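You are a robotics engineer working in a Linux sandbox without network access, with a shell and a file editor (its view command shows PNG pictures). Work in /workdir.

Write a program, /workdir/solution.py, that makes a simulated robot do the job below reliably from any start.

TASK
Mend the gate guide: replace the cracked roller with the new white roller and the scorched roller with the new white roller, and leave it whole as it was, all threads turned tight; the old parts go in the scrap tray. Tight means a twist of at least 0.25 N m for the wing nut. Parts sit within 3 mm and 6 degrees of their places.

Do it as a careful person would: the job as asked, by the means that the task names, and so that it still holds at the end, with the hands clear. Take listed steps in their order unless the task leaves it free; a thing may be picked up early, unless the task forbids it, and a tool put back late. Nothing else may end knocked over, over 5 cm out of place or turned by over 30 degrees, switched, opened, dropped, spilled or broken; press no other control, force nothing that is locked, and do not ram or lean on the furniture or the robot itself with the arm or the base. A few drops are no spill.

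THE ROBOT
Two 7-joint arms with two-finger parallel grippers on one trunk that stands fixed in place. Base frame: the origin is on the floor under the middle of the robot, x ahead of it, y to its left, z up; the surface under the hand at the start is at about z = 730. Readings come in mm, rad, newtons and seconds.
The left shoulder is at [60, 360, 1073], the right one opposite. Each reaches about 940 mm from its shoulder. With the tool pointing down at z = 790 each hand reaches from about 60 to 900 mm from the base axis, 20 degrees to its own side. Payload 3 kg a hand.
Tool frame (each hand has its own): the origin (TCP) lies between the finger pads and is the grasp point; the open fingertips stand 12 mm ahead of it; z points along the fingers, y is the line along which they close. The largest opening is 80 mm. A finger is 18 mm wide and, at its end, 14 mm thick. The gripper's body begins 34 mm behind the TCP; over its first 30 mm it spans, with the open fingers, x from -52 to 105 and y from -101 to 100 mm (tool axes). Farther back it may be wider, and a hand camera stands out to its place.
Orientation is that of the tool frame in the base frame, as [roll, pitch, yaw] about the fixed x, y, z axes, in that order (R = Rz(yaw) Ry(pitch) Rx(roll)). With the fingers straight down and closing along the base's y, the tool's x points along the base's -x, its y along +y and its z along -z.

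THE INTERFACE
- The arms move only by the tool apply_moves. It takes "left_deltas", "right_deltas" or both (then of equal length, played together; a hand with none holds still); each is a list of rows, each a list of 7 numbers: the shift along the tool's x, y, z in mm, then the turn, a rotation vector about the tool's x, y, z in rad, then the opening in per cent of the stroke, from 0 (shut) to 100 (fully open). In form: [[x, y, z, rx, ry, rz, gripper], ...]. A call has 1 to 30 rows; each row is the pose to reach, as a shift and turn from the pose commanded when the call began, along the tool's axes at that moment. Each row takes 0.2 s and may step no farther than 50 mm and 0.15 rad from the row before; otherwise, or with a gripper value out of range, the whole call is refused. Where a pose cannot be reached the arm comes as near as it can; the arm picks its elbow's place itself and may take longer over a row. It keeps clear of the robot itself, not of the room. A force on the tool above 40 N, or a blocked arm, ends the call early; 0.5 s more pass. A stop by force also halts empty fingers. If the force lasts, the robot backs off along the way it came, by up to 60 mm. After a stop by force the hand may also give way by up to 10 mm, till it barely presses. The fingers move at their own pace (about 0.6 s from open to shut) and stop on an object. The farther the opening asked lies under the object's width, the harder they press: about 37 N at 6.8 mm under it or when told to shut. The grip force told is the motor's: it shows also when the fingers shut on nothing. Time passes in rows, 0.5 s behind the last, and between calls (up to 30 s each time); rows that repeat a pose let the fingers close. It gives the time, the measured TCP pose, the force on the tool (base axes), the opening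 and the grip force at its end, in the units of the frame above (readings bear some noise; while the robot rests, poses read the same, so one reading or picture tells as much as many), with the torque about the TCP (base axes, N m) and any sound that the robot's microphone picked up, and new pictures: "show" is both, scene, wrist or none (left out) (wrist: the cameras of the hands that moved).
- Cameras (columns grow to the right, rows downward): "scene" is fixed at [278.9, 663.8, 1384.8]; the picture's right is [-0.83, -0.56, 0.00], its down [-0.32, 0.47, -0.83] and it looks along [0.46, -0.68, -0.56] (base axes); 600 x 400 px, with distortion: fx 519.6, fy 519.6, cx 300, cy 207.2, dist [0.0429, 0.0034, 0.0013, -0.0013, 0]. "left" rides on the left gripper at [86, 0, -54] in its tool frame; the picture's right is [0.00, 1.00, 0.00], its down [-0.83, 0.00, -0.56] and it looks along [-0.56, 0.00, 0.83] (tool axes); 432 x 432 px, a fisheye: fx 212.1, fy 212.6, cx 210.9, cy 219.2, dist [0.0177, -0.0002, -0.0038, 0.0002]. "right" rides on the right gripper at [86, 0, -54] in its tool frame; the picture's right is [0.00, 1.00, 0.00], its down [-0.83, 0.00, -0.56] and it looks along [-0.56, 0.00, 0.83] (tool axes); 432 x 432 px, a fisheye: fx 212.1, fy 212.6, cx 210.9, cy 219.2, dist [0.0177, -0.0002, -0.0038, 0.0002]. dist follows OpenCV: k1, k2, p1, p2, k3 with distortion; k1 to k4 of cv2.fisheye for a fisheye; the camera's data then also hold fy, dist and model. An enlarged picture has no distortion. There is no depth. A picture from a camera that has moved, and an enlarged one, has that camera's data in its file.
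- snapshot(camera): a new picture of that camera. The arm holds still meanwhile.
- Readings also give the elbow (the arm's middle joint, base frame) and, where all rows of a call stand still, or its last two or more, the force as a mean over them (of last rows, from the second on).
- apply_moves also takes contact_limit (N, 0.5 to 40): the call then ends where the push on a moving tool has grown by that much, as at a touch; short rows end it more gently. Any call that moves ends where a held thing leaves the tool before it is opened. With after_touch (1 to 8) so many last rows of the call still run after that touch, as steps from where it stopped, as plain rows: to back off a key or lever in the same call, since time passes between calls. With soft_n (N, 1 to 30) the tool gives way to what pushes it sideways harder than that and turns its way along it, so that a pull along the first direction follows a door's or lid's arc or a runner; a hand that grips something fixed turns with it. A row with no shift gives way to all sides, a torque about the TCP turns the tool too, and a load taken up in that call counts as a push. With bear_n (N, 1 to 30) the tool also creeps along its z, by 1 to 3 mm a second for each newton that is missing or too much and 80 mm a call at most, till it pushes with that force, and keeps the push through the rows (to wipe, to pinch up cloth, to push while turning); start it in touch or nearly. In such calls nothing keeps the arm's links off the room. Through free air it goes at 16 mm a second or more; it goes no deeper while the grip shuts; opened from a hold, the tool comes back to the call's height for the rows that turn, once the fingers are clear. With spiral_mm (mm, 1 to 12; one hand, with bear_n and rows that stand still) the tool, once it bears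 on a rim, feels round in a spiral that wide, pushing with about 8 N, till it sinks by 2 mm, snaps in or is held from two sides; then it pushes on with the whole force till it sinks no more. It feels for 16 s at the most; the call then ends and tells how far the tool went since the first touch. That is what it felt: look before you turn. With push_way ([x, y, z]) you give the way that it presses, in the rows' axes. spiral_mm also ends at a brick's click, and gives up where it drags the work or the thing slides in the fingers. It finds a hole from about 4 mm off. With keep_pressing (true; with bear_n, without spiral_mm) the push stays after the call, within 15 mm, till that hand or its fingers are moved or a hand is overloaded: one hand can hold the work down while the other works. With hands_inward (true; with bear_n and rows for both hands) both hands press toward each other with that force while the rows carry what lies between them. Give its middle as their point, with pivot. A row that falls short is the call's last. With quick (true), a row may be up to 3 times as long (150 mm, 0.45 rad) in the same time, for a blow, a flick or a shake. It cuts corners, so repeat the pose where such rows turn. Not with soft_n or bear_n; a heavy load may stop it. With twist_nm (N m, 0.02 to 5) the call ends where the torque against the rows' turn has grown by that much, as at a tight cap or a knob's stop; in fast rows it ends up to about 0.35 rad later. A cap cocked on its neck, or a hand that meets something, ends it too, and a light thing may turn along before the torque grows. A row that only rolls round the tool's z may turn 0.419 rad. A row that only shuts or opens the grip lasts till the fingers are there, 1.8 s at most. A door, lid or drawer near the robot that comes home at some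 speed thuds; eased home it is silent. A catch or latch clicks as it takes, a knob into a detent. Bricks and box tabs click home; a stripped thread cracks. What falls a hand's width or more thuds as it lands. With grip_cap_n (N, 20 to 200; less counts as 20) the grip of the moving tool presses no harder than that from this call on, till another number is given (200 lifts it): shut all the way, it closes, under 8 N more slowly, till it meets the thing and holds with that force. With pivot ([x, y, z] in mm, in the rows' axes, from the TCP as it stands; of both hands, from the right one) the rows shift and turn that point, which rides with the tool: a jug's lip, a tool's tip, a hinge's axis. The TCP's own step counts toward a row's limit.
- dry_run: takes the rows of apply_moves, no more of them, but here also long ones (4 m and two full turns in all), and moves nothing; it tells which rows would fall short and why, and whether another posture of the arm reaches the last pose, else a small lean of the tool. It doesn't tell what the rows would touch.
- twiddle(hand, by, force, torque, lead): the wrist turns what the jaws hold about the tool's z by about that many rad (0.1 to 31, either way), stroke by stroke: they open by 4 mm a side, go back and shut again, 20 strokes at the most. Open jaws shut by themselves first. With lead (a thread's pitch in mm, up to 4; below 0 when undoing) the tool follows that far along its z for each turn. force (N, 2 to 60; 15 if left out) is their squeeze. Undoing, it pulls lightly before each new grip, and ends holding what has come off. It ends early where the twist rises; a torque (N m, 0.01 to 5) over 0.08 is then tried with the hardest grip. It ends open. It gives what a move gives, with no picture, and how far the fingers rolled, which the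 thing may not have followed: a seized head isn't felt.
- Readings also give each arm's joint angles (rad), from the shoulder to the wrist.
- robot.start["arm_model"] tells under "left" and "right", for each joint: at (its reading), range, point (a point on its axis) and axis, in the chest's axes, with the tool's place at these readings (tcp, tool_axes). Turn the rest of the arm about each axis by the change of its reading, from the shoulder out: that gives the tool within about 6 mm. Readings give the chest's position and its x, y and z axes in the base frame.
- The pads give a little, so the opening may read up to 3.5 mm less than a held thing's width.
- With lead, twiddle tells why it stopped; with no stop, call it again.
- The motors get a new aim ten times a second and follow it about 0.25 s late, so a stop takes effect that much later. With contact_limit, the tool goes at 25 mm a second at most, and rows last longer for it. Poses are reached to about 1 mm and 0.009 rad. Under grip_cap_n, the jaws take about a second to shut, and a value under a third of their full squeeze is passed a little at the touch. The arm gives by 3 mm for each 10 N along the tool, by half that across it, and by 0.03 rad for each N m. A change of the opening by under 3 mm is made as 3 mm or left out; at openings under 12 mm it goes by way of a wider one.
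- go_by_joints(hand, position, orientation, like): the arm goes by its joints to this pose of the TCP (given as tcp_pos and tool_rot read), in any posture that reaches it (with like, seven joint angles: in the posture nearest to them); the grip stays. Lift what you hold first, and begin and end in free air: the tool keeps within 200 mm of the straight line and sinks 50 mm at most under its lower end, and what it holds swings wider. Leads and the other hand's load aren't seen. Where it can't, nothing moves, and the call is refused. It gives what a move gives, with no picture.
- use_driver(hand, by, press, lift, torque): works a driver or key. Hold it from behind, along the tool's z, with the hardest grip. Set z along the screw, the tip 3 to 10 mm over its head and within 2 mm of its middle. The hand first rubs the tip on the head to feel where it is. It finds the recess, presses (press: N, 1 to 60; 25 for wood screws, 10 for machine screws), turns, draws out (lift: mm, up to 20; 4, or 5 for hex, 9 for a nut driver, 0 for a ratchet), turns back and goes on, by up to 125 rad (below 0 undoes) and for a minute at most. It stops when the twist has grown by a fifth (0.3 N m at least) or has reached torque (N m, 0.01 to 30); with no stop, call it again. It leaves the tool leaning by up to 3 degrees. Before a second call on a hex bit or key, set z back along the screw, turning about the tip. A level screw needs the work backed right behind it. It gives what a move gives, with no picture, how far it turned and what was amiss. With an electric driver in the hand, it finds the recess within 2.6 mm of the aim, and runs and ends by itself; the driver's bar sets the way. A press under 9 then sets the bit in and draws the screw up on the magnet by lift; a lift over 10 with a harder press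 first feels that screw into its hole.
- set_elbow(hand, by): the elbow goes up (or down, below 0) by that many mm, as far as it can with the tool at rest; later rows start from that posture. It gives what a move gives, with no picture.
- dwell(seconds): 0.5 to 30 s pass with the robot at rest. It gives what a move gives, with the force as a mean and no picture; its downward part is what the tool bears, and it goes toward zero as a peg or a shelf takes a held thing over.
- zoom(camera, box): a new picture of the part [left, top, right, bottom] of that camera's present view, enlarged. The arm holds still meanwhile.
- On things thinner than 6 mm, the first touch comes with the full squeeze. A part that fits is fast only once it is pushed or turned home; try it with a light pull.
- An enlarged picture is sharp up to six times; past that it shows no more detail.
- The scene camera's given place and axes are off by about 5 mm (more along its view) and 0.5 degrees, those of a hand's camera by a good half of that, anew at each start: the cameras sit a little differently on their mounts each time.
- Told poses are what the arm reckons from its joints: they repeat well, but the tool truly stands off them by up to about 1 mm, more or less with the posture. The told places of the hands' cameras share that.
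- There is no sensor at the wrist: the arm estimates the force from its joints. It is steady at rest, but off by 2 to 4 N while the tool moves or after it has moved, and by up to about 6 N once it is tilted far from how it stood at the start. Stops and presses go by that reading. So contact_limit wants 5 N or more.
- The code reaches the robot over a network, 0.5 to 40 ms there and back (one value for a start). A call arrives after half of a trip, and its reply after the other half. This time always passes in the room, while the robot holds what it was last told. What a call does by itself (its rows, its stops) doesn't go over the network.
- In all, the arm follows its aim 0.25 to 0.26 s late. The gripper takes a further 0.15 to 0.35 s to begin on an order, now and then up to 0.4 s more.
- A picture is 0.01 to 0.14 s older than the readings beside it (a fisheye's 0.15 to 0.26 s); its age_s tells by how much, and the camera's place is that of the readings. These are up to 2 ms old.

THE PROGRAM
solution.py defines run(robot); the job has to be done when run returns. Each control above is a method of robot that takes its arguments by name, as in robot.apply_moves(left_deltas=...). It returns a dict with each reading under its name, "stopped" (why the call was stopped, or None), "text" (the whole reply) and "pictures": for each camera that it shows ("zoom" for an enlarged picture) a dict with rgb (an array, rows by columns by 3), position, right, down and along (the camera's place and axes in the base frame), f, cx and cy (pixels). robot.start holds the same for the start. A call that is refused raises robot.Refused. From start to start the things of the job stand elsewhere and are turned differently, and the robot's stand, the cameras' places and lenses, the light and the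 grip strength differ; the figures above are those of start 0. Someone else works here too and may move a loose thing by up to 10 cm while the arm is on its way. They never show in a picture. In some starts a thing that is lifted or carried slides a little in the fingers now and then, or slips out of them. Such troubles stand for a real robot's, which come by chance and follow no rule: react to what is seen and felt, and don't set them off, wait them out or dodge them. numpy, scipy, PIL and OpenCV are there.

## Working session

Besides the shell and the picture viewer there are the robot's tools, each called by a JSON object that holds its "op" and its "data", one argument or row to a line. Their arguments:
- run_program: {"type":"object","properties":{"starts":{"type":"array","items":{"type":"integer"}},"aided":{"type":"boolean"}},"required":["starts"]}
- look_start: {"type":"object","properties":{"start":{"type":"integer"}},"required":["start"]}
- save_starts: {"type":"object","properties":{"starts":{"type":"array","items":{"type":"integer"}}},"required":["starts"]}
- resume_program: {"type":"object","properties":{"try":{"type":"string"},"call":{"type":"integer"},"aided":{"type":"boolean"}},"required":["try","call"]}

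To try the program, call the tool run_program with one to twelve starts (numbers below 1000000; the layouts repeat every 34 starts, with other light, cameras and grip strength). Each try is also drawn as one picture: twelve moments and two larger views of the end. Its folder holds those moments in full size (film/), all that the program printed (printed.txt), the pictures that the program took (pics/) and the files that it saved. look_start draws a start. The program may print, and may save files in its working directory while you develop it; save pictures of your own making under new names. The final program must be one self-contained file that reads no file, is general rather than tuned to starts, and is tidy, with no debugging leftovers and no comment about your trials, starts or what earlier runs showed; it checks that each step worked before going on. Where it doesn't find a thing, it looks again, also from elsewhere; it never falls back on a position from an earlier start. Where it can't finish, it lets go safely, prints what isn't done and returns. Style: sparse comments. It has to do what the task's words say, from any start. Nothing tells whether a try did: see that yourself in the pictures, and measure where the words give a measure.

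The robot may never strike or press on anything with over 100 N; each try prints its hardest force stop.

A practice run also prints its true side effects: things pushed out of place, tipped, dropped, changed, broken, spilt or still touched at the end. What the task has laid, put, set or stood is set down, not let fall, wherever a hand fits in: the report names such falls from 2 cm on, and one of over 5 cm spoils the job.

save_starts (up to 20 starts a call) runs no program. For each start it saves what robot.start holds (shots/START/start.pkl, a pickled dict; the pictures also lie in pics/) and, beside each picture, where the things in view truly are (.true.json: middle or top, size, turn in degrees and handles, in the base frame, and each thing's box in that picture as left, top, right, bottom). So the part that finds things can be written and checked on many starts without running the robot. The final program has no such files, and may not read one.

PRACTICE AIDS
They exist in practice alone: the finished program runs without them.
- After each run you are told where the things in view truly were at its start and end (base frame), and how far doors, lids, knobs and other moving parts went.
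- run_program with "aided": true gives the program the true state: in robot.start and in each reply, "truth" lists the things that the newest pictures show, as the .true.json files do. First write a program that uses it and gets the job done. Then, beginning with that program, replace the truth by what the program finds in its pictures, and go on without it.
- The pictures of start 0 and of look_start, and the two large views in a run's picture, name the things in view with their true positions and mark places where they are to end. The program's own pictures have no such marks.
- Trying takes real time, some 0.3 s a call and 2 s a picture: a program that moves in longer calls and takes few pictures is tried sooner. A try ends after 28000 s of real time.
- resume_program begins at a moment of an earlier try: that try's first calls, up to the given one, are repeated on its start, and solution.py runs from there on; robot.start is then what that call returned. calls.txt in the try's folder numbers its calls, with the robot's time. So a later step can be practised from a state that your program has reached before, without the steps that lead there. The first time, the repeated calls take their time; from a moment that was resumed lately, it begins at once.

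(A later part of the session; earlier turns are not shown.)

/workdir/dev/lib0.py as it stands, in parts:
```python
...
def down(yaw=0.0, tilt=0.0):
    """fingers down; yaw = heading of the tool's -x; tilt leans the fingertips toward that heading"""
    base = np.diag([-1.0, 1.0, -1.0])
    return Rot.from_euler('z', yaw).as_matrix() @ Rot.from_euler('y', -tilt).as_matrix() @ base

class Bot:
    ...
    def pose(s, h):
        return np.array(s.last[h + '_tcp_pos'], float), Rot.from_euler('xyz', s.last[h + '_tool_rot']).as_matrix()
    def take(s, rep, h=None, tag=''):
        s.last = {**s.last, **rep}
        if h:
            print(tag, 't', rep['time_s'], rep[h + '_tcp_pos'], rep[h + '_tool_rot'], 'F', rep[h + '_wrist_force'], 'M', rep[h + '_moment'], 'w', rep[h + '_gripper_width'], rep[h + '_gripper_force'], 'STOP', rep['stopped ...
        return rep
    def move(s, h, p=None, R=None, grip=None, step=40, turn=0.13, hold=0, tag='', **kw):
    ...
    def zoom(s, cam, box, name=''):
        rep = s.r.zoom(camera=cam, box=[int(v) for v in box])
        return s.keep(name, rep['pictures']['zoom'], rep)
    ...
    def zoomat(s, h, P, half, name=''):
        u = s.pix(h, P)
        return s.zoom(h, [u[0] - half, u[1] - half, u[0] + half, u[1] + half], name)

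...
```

```bash
cd /workdir; ls -R runs/003_start0; cat runs/003_start0/calls.txt | cut -c1-200; cut -c1-420 runs/003_start0/printed.txt | tail -n +2
```

```text
runs/003_start0:
calls.txt
film
film.png
pics
printed.txt
shots.pkl
solution.py

runs/003_start0/film:
00_0s.png
01_0s.png
02_0s.png
03_5s.png
04_5s.png
05_5s.png
06_5s.png
07_5s.png
08_5s.png
09_8s.png
10_8s.png
11_8s.png

runs/003_start0/pics:
000_left.json
000_left.png
000_right.json
000_right.png
000_scene.json
000_scene.png
001_zoom.json
001_zoom.png
002_zoom.json
002_zoom.png
003_zoom.json
003_zoom.png
004_left.json
004_left.png
005_zoom.json
005_zoom.png
006_left.json
006_left.png
007_zoom.json
007_zoom.png
008_left.json
008_left.png
010_zoom.json
010_zoom.png
014_right.json
014_right.png
015_zoom.json
015_zoom.png
1 0.0 s zoom
2 0.1 s zoom
3 0.1 s zoom
4 2.4 s apply_moves
5 2.5 s zoom
6 3.4 s apply_moves
7 3.4 s zoom
8 5.1 s apply_moves
9 5.1 s zoom
10 5.2 s dry_run
11 5.2 s dry_run
12 5.2 s dry_run
13 7.9 s apply_moves
14 7.9 s zoom
1.80 times; it has an f, cx and cy of its own dict_keys(['stopped', 'text', '1.80 times; it has an f, cx and cy of its own', 'truth', 'pictures']) {'position': array([ 278.9,  663.8, 1384.8]), 'right': array([-0.8265, -0.5629,  0.    ]), 'down': array([-0.3178,  0.4667, -0.8254]), 'along': array([ 0.4646, -0.6822, -0.5646]), 'f': 937.1, 'cx': 563.8, 'cy': 264.6, 'age_s': 0.038} (396, 600, 3)
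2.00 times; it has an f, cx and cy of its own {'position': array([ 504.3,  296.8, 1185.2]), 'right': array([ 9.e-04,  1.e+00, -5.e-04]), 'down': array([ 8.265e-01, -5.000e-04,  5.629e-01]), 'along': array([ 5.629e-01, -8.000e-04, -8.265e-01]), 'f': 425.1, 'cx': 421.8, 'cy': -47.8, 'age_s': 0.248} (432, 432, 3)
 t 2.4 [723.6, 62.5, 919.8] [-3.142, -0.004, 2.826] F [0.6, 0.5, 0.5] M [-0.21, 0.07, 0.04] w 80.0 0.0 STOP None
time_s: 2.4
left_tcp_pos: [723.6, 62.5, 919.8]
left_tool_rot: [-3.142, -0.004, 2.826]
left_wrist_force: [0.6, 0.5, 0.5]
left_moment: [-0.21, 0.07, 0.04]
left_gripper_width: 80.0
left_gripper_force: 0.0
left_joint angles: [0.309, 0.723, 0.15, 1.401, -0.113, 1.03, 0.166]
left_elbow: [313.9, 266.1, 1256.0]
right_tcp_pos: [491.5, -176.6, 1130.6]
right_tool_rot: [3.142, 0.0, 3.141]
right_wrist_force: [0.2, -0.1, 0.5]
right_moment: [-0.02, 0.22, 0.03]
right_gripper_width: 80.0
right_gripper_force: 0.1
right_joint angles: [0.211, -0.281, 0.173, 2.217, 0.051, 1.203, 0.36]
right_elbow: [47.9, -348.2, 1399.1]
left joints allow a turn about the tool's z of: [4.189, -2.094]
chest position: [-0.2, 0.2, 1073.0]
chest axes: [[1.0, 0.0, 0.0002], [0.0, 1.0, 0.0], [-0.0002, 0.0, 1.0]]
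dict_keys(['stopped', 'text', 'time_s', 'left_tcp_pos', 'left_tool_rot', 'left_wrist_force', 'left_moment', 'left_gripper_width', 'left_gripper_force', 'left_joint angles', 'left_elbow', 'right_tcp_pos', 'right_tool_rot', 'right_wrist_force', 'right_moment', 'right_gripper_width', 'right_gripper_force', 'right_joint angles', 'right_elbow', "left joints allow a turn about the tool's z of", 'chest position', 'chest axe
 t 3.4 [740.6, 113.6, 880.6] [-3.138, -0.002, 2.826] F [-1.0, 2.0, 0.6] M [-0.25, -0.08, 0.14] w 80.0 0.1 STOP None
 t 5.1 [660.2, 84.6, 829.2] [-3.141, 0.607, 2.831] F [-0.3, 2.9, -2.3] M [-0.4, -0.27, -0.29] w 80.0 0.0 STOP None
{'stopped': None, 'text': 'every row is in reach', 'every row is in reach': '', 'truth': [{'name': 'guide bracket', 'centre': [724.0, 63.0, 794.0], 'size': [190.0, 80.0, 104.0], 'yaw': -108.0, 'tilt': 0, 'foot_top_z': [742.0, 846.0]}, {'name': 'white roller', 'centre': [805.0, -160.0, 768.0], 'size': [52.0, 52.0, 52.0], 'yaw': -67.0, 'tilt': 0, 'foot_top_z': [742.0, 794.0]}, {'name': 'white roller', 'centre': [899.0,
{'stopped': None, 'text': 'right hand would fall short: row 1 (row 1: the arm is stretched; short by 56.0 mm and 0.017 rad; no clear posture reaches the last pose from here)', 'right hand would fall short': 'row 1 (row 1: the arm is stretched; short by 56.0 mm and 0.017 rad; no clear posture reaches the last pose from here)', 'truth': [{'name': 'guide bracket', 'centre': [724.0, 63.0, 794.0], 'size': [190.0, 80.0, 10
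{'stopped': None, 'text': 'every row is in reach', 'every row is in reach': '', 'truth': [{'name': 'guide bracket', 'centre': [724.0, 63.0, 794.0], 'size': [190.0, 80.0, 104.0], 'yaw': -108.0, 'tilt': 0, 'foot_top_z': [742.0, 846.0]}, {'name': 'white roller', 'centre': [805.0, -160.0, 768.0], 'size': [52.0, 52.0, 52.0], 'yaw': -67.0, 'tilt': 0, 'foot_top_z': [742.0, 794.0]}, {'name': 'white roller', 'centre': [899.0,
 t 7.9 [804.4, -159.9, 830.1] [-3.14, 0.0, -2.939] F [0.3, 0.3, 1.5] M [0.02, 0.05, -0.13] w 80.0 0.0 STOP None
```

```bash
cd /workdir; cat > mont.py <<'E'
import sys
from PIL import Image
def mont(files,out,cols=3,scale=1.0):
    ims=[Image.open(f).convert('RGB') if isinstance(f,str) else Image.fromarray(f) for f in files]
    ims=[i.resize((int(i.width*scale),int(i.height*scale)),Image.LANCZOS) for i in ims]
    w=max(i.width for i in ims);h=max(i.height for i in ims)
    im=Image.new('RGB',(w*cols,h*((len(ims)+cols-1)//cols)))
    for k,i in enumerate(ims): im.paste(i,((k%cols)*w,(k//cols)*h))
    im.save(out)
if __name__=='__main__':
    mont(sys.argv[3:],'/workdir/view/m.png',int(sys.argv[1]),float(sys.argv[2]))
E
cd runs/003_start0/pics; python3 /workdir/mont.py 3 1 001_zoom.png 002_zoom.png 003_zoom.png 004_left.png 005_zoom.png 007_zoom.png 010_zoom.png 014_right.png 015_zoom.png
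```

```text
(no output)
```

View /workdir/view/m.png

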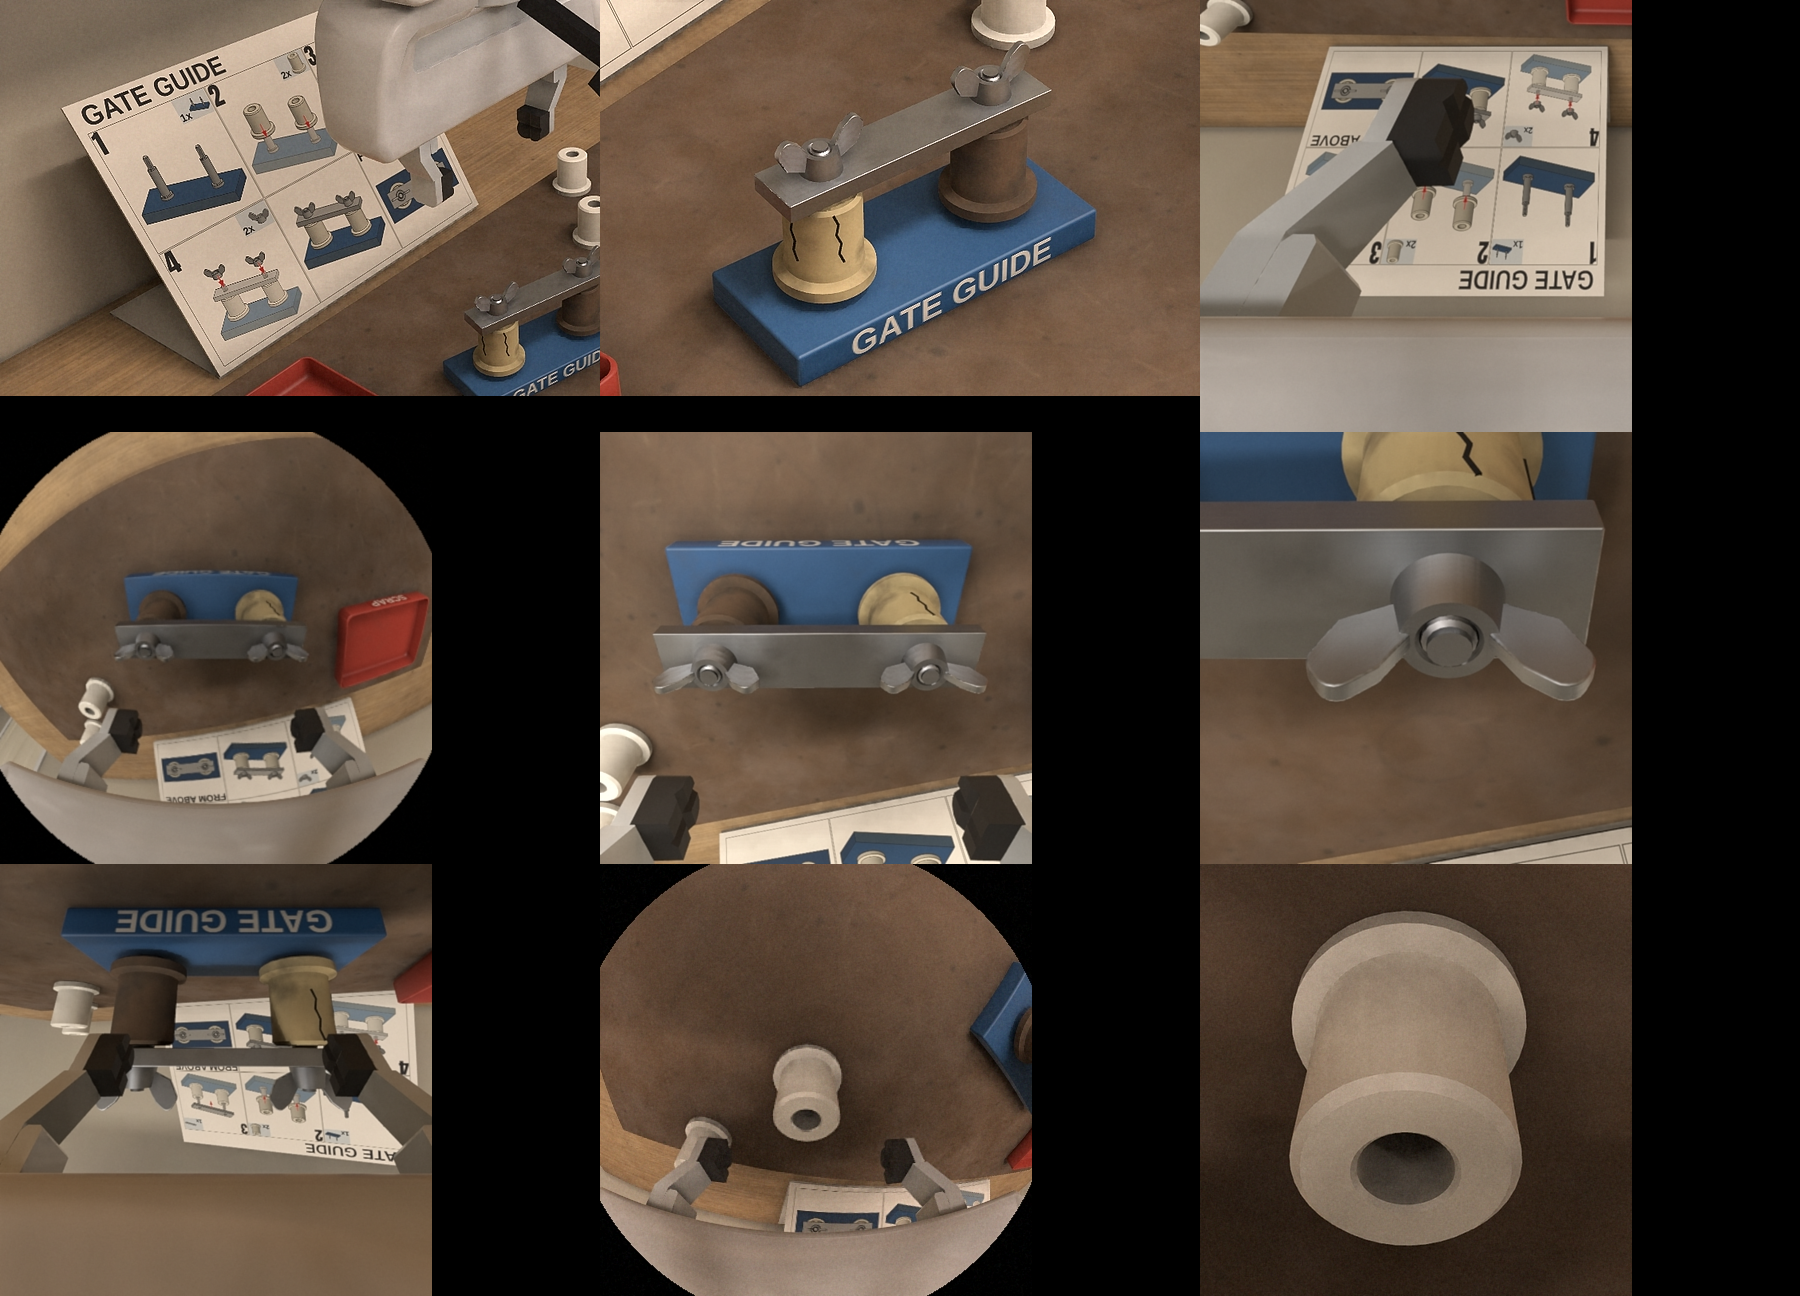

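```bash
cd /workdir; cat >> dev/lib0.py <<'E'

def tell(rep, names=('wing nut', 'guide bracket')):
    print('   truth:', [(t['name'][:5], t.get('centre'), t.get('yaw'), t.get('tilt')) for t in rep.get('truth', []) if t['name'] in names])

def extra(rep):
    print('   text:', [l for l in rep['text'].split('\n') if not l.startswith(('left_', 'right_', 'chest', 'time_s'))])
E
cat > dev/e2.py <<'E'
def run(robot):
    b = Bot(robot)
    p, R = b.pose('right')
    for r, z, tilt, yaw in ((780,850,0,0),(785,850,0,0),(790,850,0,0),(795,850,0,0),(800,850,0,0),(810,850,0,0),(830,850,0,0),(795,850,0,1.5),(795,850,0,-1.5),(785,850,0,-3),(785,850,0,3),(880,780,0.5,0),(900,780,0.5,0),(900,780,0.7,0),(920,780,0.7,0)):
        a = 0.4
        tgt = np.array([60 + r*np.cos(a), -360 + r*np.sin(a), z])
        d = R.T @ (tgt - p); rv = Rot.from_matrix(R.T @ down(a, tilt) @ Rot.from_euler('z', yaw).as_matrix()).as_rotvec()
        rep = robot.dry_run(right_deltas=[[*map(float, d), *map(float, rv), 100]]); print(r, z, tilt, yaw, rep['text'])
    b.zoom('right', [85, 262, 150, 327])
    b.move('right', grip=20); b.zoom('right', [160, 255, 262, 357])
    b.move('right', grip=0); b.zoom('right', [160, 255, 262, 357])
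    b.move('left', [740.2, 112.7, 900], down(np.radians(-18 + 90)), grip=40, show='wrist')
    rep = b.move('left', [740.2, 112.7, 847], down(np.radians(-18 + 90)), show='wrist'); extra(rep)
    rep = b.move('left', [740.2, 112.7, 847], down(np.radians(-18 + 90)), grip=0, hold=5, show='wrist'); tell(rep)
    b.zoomat('left', [740, 113, 844], 60)
    b.zoom('scene', [230, 185, 300, 255])
    for k in range(4):
        rep = b.take(robot.twiddle(hand='left', by=-6.283, force=30, torque=1.0, lead=-1.5), 'left'); extra(rep)
        rep = robot.snapshot(camera='left'); tell(rep)
        b.zoom('scene', [230, 185, 300, 255])
E
cat dev/lib0.py dev/e2.py > solution.py
```

```text
(no output)
```

{"op": "run_program", "data": {
  "starts": [0],
  "aided": true
}}

```text
start 0: the program ran to its end; ended at 169 s after 37 calls; force stops 0; side effects: none; picture: runs/004_start0/film.png
truly, at the start (base frame, mm): guide bracket middle [724.0, 63.0, 794.0], turned -108.0 degrees; white roller middle [805.0, -160.0, 768.0], turned -67.0 degrees; white roller middle [899.0, -249.0, 768.0], turned -64.0 degrees; bridge bar middle [724.0, 63.0, 827.0], turned -108.0 degrees; wing nut middle [740.0, 113.0, 844.0], turned -108.0 degrees; wing nut middle [708.0, 14.0, 844.0], turned -108.0 degrees; cracked roller middle [740.0, 113.0, 794.0], turned -108.0 degrees; scorched roller middle [708.0, 14.0, 794.0], turned -108.0 degrees; scrap tray top [840.0, 306.0, 746.0], turned -91.0 degrees
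truly, at the end (base frame, mm): guide bracket middle [724.0, 64.0, 794.0], turned -108.0 degrees; white roller middle [805.0, -160.0, 768.0], turned -67.0 degrees; white roller middle [899.0, -249.0, 768.0], turned -64.0 degrees; bridge bar middle [724.0, 64.0, 827.0], turned -108.0 degrees; wing nut middle [740.0, 113.0, 847.0], turned -109.0 degrees; wing nut middle [708.0, 14.0, 844.0], turned -108.0 degrees; cracked roller middle [740.0, 113.0, 794.0], turned -108.0 degrees; scorched roller middle [708.0, 14.0, 794.0], turned -108.0 degrees; scrap tray top [840.0, 306.0, 746.0], turned -91.0 degrees; brown job board middle [753.0, 38.0, 736.0], turned -91.0 degrees; scrap tray middle [840.0, 306.0, 756.0], turned -91.0 degrees; leaflet middle [1078.0, 60.0, 863.0], turned -90.0 degrees
 hand would fall short: row 1 (row 1: the arm is stretched; short by 25.0 mm and 0.035 rad; no clear posture reaches the last pose from here)
900 780 0.7 0 right hand would fall short: row 1 (row 1: the arm is stretched; short by 7.0 mm and 0.0 rad; no clear posture reaches the last pose from here)
920 780 0.7 0 right hand would fall short: row 1 (row 1: the arm is stretched; short by 30.0 mm and 0.035 rad; no clear posture reaches the last pose from here)
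 t 1.7 [491.7, -176.8, 1130.4] [3.142, -0.002, 3.141] F [0.0, -0.1, -0.1] M [0.01, -0.02, 0.01] w 19.7 0.0 STOP None
 t 2.8 [491.8, -176.8, 1130.4] [3.142, 0.0, 3.141] F [-0.1, 0.0, -0.1] M [-0.02, -0.01, -0.01] w 0.0 28.7 STOP None
 t 5.4 [739.8, 112.7, 899.8] [-3.14, 0.002, -1.882] F [0.4, 1.0, 0.1] M [-0.03, 0.06, -0.04] w 39.9 0.0 STOP None
 t 6.3 [741.1, 112.4, 848.0] [3.141, 0.0, -1.885] F [1.0, 0.8, -0.2] M [-0.07, -0.04, 0.02] w 39.9 0.1 STOP None
   text: ["left joints allow a turn about the tool's z of: [5.76, -0.698]"]
 t 8.0 [739.5, 112.9, 846.6] [3.141, 0.0, -1.885] F [1.2, 1.3, -0.4] M [-0.05, -0.09, 0.01] w 19.7 37.1 STOP None
   truth: [('guide', [724.0, 63.0, 794.0], -108.0, 0), ('wing ', [740.0, 113.0, 844.0], -108.0, 0), ('wing ', [708.0, 14.0, 844.0], -108.0, 0)]
 t 57.2 [739.4, 112.5, 850.0] [-3.141, -0.007, -1.915] F [0.3, 0.2, 0.2] M [-0.05, -0.08, 0.12] w 52.1 0.0 STOP None
   text: ['fingers rolled: -6.283', 'strokes: 4']
   truth: [('guide', [724.0, 64.0, 794.0], -108.0, 0), ('wing ', [740.0, 113.0, 845.0], -146.0, 0), ('wing ', [708.0, 14.0, 844.0], -108.0, 0)]
 t 89.9 [739.3, 113.2, 852.7] [-3.14, -0.005, -1.916] F [-0.3, 1.1, 0.5] M [-0.24, -0.15, 0.14] w 30.0 0.2 STOP None
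   text: ['fingers rolled: -6.283', 'strokes: 3']
   truth: [('guide', [724.0, 64.0, 794.0], -108.0, 0), ('wing ', [739.0, 113.0, 846.0], -77.0, 0), ('wing ', [708.0, 14.0, 844.0], -108.0, 0)]
 t 122.0 [739.3, 113.5, 854.3] [-3.135, -0.007, -1.91] F [-0.5, 0.7, -1.8] M [0.07, -0.03, 0.03] w 29.4 0.0 STOP None
   text: ['fingers rolled: -6.283', 'strokes: 3']
   truth: [('guide', [724.0, 64.0, 794.0], -108.0, 0), ('wing ', [740.0, 113.0, 846.0], -76.0, 0), ('wing ', [708.0, 14.0, 844.0], -108.0, 0)]
 t 168.6 [739.3, 113.0, 859.0] [-3.131, -0.002, -1.901] F [1.0, 1.8, -0.1] M [-0.25, 0.06, -0.06] w 72.7 0.0 STOP None
   text: ['fingers rolled: -6.283', 'strokes: 3']
   truth: [('guide', [724.0, 64.0, 794.0], -108.0, 0), ('wing ', [740.0, 113.0, 847.0], -109.0, 0), ('wing ', [708.0, 14.0, 844.0], -108.0, 0)]
```

```bash
cd /workdir/runs/004_start0; head -15 printed.txt | sed 's/right hand would fall short: row 1//'; cd pics; ls *.png; python3 /workdir/mont.py 3 1 $(ls *zoom.png)
```

```text
780 850 0 0 every row is in reach
785 850 0 0 every row is in reach
790 850 0 0 every row is in reach
795 850 0 0 every row is in reach
800 850 0 0 every row is in reach
810 850 0 0 every row is in reach
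830 850 0 0  (row 1: the arm is stretched; short by 28.0 mm and 0.017 rad; no clear posture reaches the last pose from here; it does with the tool turned by [0.209, -0.489, 0.0] rad about the base axes)
795 850 0 1.5 every row is in reach
795 850 0 -1.5 every row is in reach
785 850 0 -3  (row 1: joint 7 at its end (1 is at the shoulder); short by 96.0 mm and 0.646 rad; another posture of the arm reaches the last pose)
785 850 0 3  (row 1: joint 7 at its end (1 is at the shoulder); short by 67.0 mm and 0.419 rad; another posture of the arm reaches the last pose)
880 780 0.5 0 every row is in reach
900 780 0.5 0  (row 1: the arm is stretched; short by 25.0 mm and 0.035 rad; no clear posture reaches the last pose from here)
900 780 0.7 0  (row 1: the arm is stretched; short by 7.0 mm and 0.0 rad; no clear posture reaches the last pose from here)
920 780 0.7 0  (row 1: the arm is stretched; short by 30.0 mm and 0.035 rad; no clear posture reaches the last pose from here)
000_left.png
000_right.png
000_scene.png
016_zoom.png
018_zoom.png
020_zoom.png
021_left.png
023_left.png
024_left.png
025_zoom.png
026_zoom.png
029_left.png
030_zoom.png
033_left.png
034_zoom.png
037_left.png
038_zoom.png
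041_left.png
042_zoom.png
```

View /workdir/view/m.png

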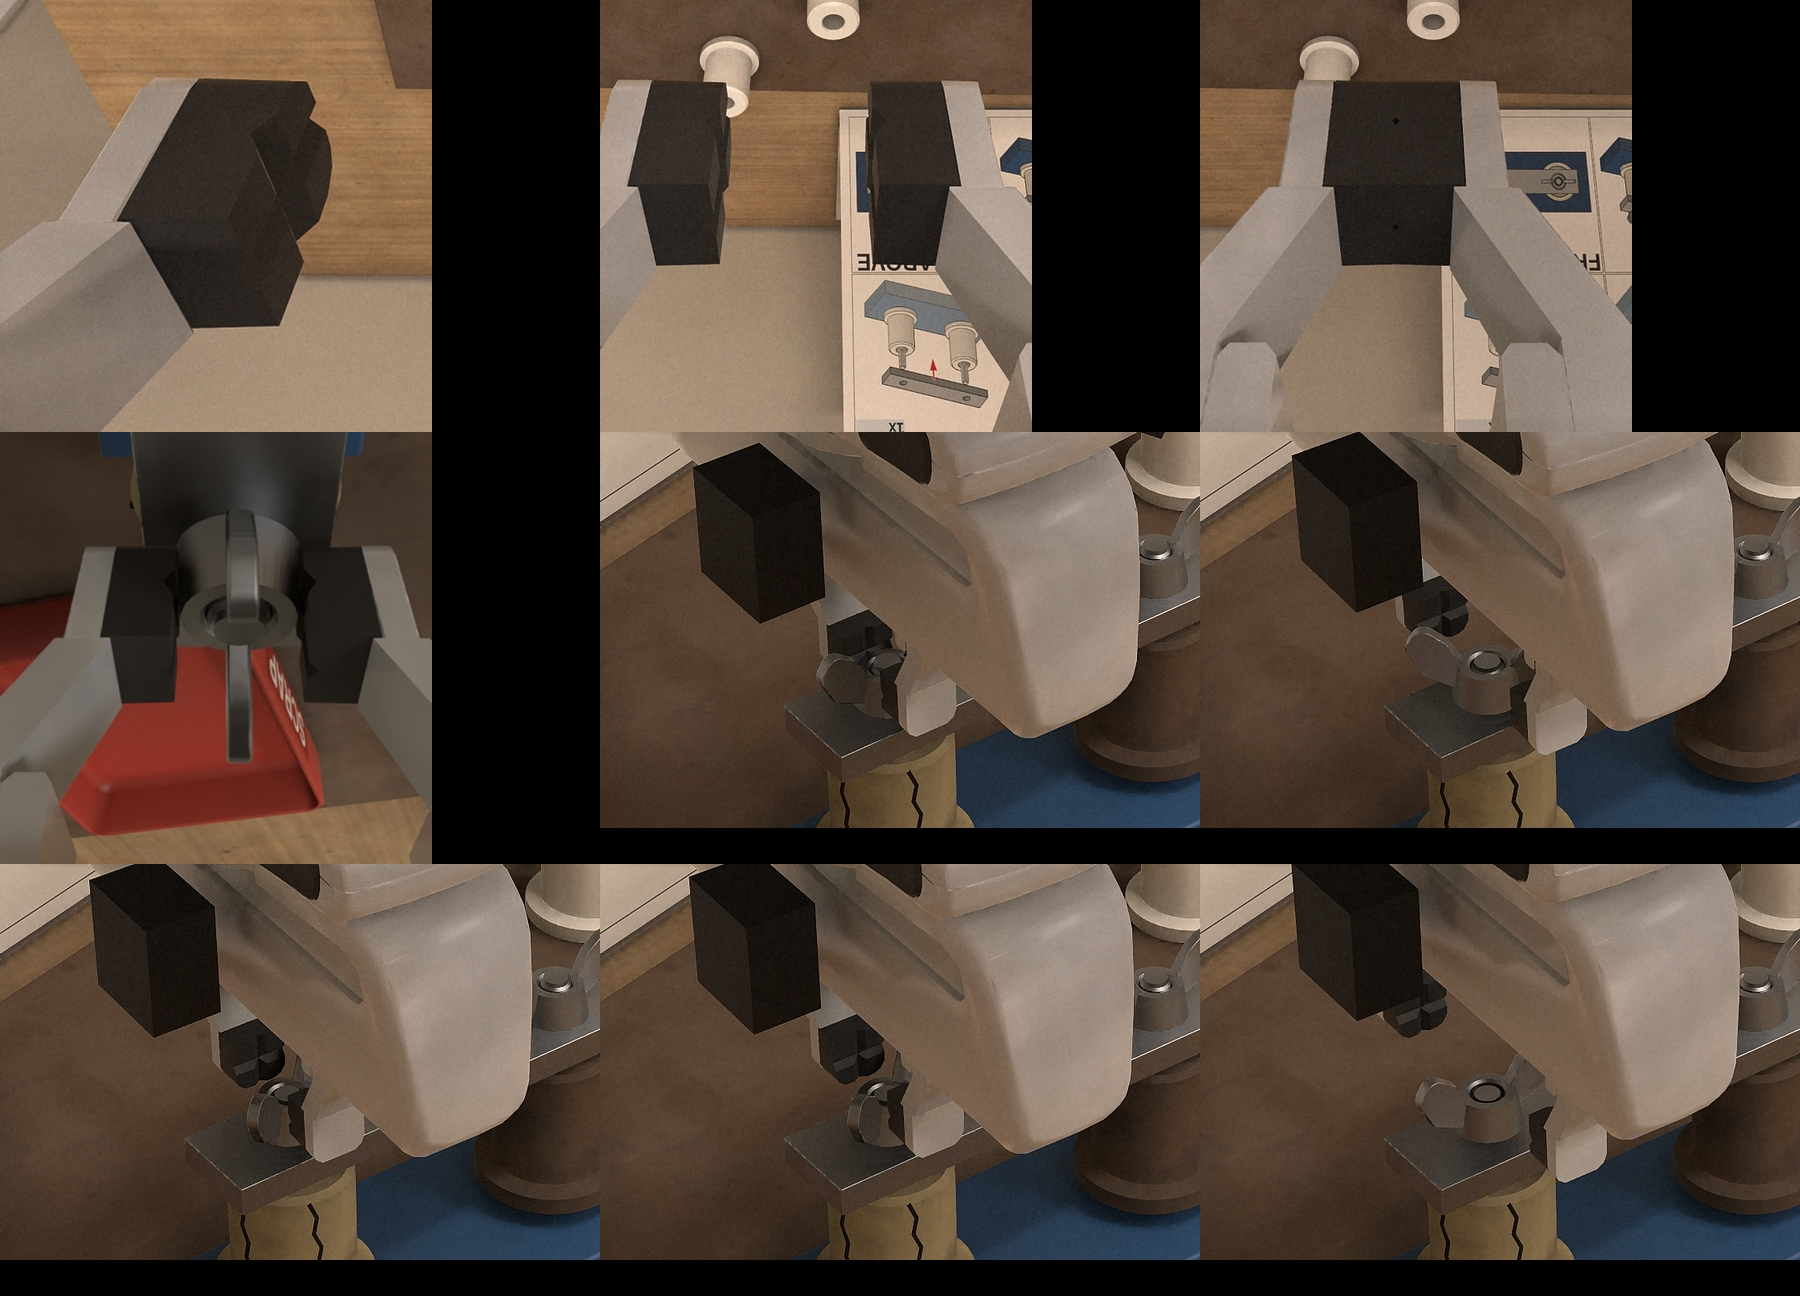

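```bash
cd /workdir; cat > dev/e3.py <<'E'
def run(robot):
    b = Bot(robot); h = 'left'
    def rows(rs, tag='', **kw):
        return b.take(robot.apply_moves(left_deltas=[[float(v) for v in r] for r in rs], **kw), h, tag)
    R = down(np.radians(-18 + 90))
    b.move(h, [740.2, 112.7, 880], R, grip=40)
    for k in range(3): b.take(robot.dwell(seconds=0.5), h, 'dwell')
    for k in range(4): rows([[0.25,0,0,0,0,0,50]], 'x+')
    for k in range(4): rows([[-0.25,0,0,0,0,0,50]], 'x-')
    for k in range(3): rows([[0,0.25,0,0,0,0,50]], 'y+')
    for k in range(3): rows([[0,-0.25,0,0,0,0,50]], 'y-')
    rows([[0,0,0,0,0,np.pi*k/8,50] for k in range(1,9)], 'roll')
    b.take(robot.dwell(seconds=0.5), h, 'dwell')
    R = down(np.radians(-18 - 90))
    b.move(h, [740.2, 112.7, 847], R, hold=3)
    rep = b.move(h, [740.2, 112.7, 847], R, hold=2); extra(rep)
    rows([[0,0,0,0,0,0,0]], 'shut')
    for k in range(10): rows([[0,0,0,0,0,-0.02,0]], 'crack')
    rep = rows([[0,0,-0.75*k/8,0,0,-(np.pi-0.2)*k/8,0] for k in range(1,9)], 'turn', show='wrist'); tell(rep)
    for i in range(20):
        rows([[0,0,0,0,0,0,80]] + [[0,0,0,0,0,np.pi*k/8,80] for k in range(1,9)] + [[0,0,0,0,0,np.pi,80],[0,0,0,0,0,np.pi,0]], 'back')
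        rep = rows([[0,0,-0.75*k/8,0,0,-np.pi*k/8,0] for k in range(1,9)], 'turn', show='wrist' if i%2 else 'none')
        if i%2: tell(rep)
    rep = rows([[0,0,-k,0,0,0,0] for k in range(1,5)], 'pull', show='wrist'); tell(rep)
E
cat dev/lib0.py dev/e3.py > solution.py
```

```text
(no output)
```

{"op": "run_program", "data": {
  "starts": [0],
  "aided": true
}}

```text
start 0: the program ran to its end; ended at 170 s after 75 calls; force stops 0; side effects: guide nut0 is still touched; picture: runs/005_start0/film.png
truly, at the start (base frame, mm): guide bracket middle [724.0, 63.0, 794.0], turned -108.0 degrees; white roller middle [805.0, -160.0, 768.0], turned -67.0 degrees; white roller middle [899.0, -249.0, 768.0], turned -64.0 degrees; bridge bar middle [724.0, 63.0, 827.0], turned -108.0 degrees; wing nut middle [740.0, 113.0, 844.0], turned -108.0 degrees; wing nut middle [708.0, 14.0, 844.0], turned -108.0 degrees; cracked roller middle [740.0, 113.0, 794.0], turned -108.0 degrees; scorched roller middle [708.0, 14.0, 794.0], turned -108.0 degrees; scrap tray top [840.0, 306.0, 746.0], turned -91.0 degrees
truly, at the end (base frame, mm): guide bracket middle [724.0, 64.0, 794.0], turned -108.0 degrees; white roller middle [805.0, -160.0, 768.0], turned -67.0 degrees; white roller middle [899.0, -249.0, 768.0], turned -64.0 degrees; bridge bar middle [724.0, 64.0, 827.0], turned -108.0 degrees; wing nut middle [740.0, 113.0, 855.0], turned 72.0 degrees; wing nut middle [708.0, 14.0, 844.0], turned -108.0 degrees; cracked roller middle [740.0, 113.0, 794.0], turned -108.0 degrees; scorched roller middle [708.0, 14.0, 794.0], turned -108.0 degrees; scrap tray top [840.0, 306.0, 746.0], turned -91.0 degrees; brown job board middle [753.0,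 38.0, 736.0], turned -91.0 degrees; scrap tray middle [840.0, 306.0, 756.0], turned -91.0 degrees; leaflet middle [1078.0, 60.0, 863.0], turned -90.0 degrees
 112.3, 858.0] [-3.138, -0.005, 1.255] F [-0.1, 0.6, -0.5] M [-0.12, 0.14, 0.15] w 18.9 37.7 STOP None
turn t 128.0 [740.0, 113.1, 859.0] [-3.141, 0.0, -1.883] F [-0.3, 4.0, -0.7] M [-0.28, -0.15, 0.03] w 18.9 36.8 STOP None
   truth: [('guide', [724.0, 64.0, 794.0], -108.0, 0), ('wing ', [740.0, 113.0, 854.0], 78.0, 0), ('wing ', [708.0, 14.0, 844.0], -108.0, 0)]
back t 132.7 [739.9, 112.5, 858.7] [-3.138, -0.003, 1.257] F [0.5, -0.1, -1.1] M [0.07, 0.06, 0.06] w 18.5 36.5 STOP None
turn t 134.8 [740.2, 113.1, 859.8] [-3.141, 0.002, -1.883] F [-0.4, 1.3, -1.0] M [-0.2, 0.1, 0.02] w 18.5 36.7 STOP None
back t 139.4 [739.9, 112.4, 859.5] [-3.14, -0.005, 1.256] F [0.4, 0.4, -1.1] M [-0.02, -0.02, 0.03] w 18.3 36.9 STOP None
turn t 141.5 [740.3, 112.7, 861.0] [3.14, 0.0, -1.878] F [0.1, 1.1, -0.5] M [-0.01, 0.08, -0.04] w 18.3 36.6 STOP None
   truth: [('guide', [724.0, 64.0, 794.0], -108.0, 0), ('wing ', [740.0, 113.0, 854.0], 80.0, 0), ('wing ', [708.0, 14.0, 844.0], -108.0, 0)]
back t 146.2 [740.0, 112.1, 860.3] [-3.136, -0.002, 1.255] F [0.5, 1.6, -0.3] M [-0.05, -0.13, 0.09] w 18.1 36.9 STOP None
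turn t 148.3 [740.1, 112.9, 861.5] [-3.138, 0.005, -1.881] F [0.5, 2.0, 0.1] M [-0.2, 0.0, 0.22] w 18.1 37.0 STOP None
back t 152.7 [739.9, 112.5, 861.2] [-3.138, -0.005, 1.262] F [0.2, 2.2, 0.1] M [-0.17, -0.03, 0.1] w 17.6 37.3 STOP None
turn t 154.8 [740.4, 112.5, 862.7] [-3.141, 0.001, -1.883] F [0.4, 1.5, -1.0] M [-0.11, 0.03, 0.05] w 17.6 36.8 STOP None
   truth: [('guide', [724.0, 64.0, 794.0], -108.0, 0), ('wing ', [740.0, 113.0, 855.0], 80.0, 0), ('wing ', [708.0, 14.0, 844.0], -108.0, 0)]
back t 159.3 [740.2, 112.5, 861.9] [-3.138, -0.004, 1.257] F [1.9, 0.5, -0.6] M [0.09, 0.27, 0.11] w 17.4 36.5 STOP None
turn t 161.4 [739.8, 112.6, 862.8] [3.14, 0.0, -1.878] F [1.1, 3.8, 1.1] M [-0.16, 0.0, 0.2] w 17.4 36.8 STOP None
back t 166.0 [740.1, 112.4, 865.7] [3.141, -0.003, 1.258] F [-1.2, 1.6, 4.7] M [-0.14, 0.03, 0.0] w 2.9 36.9 STOP None
turn t 168.2 [739.9, 112.6, 865.6] [3.14, -0.002, -1.883] F [-0.7, 1.6, 4.4] M [-0.07, -0.07, 0.1] w 2.9 37.0 STOP None
   truth: [('guide', [724.0, 64.0, 794.0], -108.0, 0), ('wing ', [740.0, 113.0, 853.0], 72.0, 0), ('wing ', [708.0, 14.0, 844.0], -108.0, 0)]
pull t 169.5 [739.6, 112.7, 867.9] [3.14, -0.002, -1.887] F [0.1, 0.1, -0.7] M [-0.03, -0.13, 0.09] w 2.9 36.8 STOP None
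   truth: [('guide', [724.0, 64.0, 794.0], -108.0, 0), ('wing ', [740.0, 113.0, 855.0], 72.0, 0), ('wing ', [708.0, 14.0, 844.0], -108.0, 0)]
```

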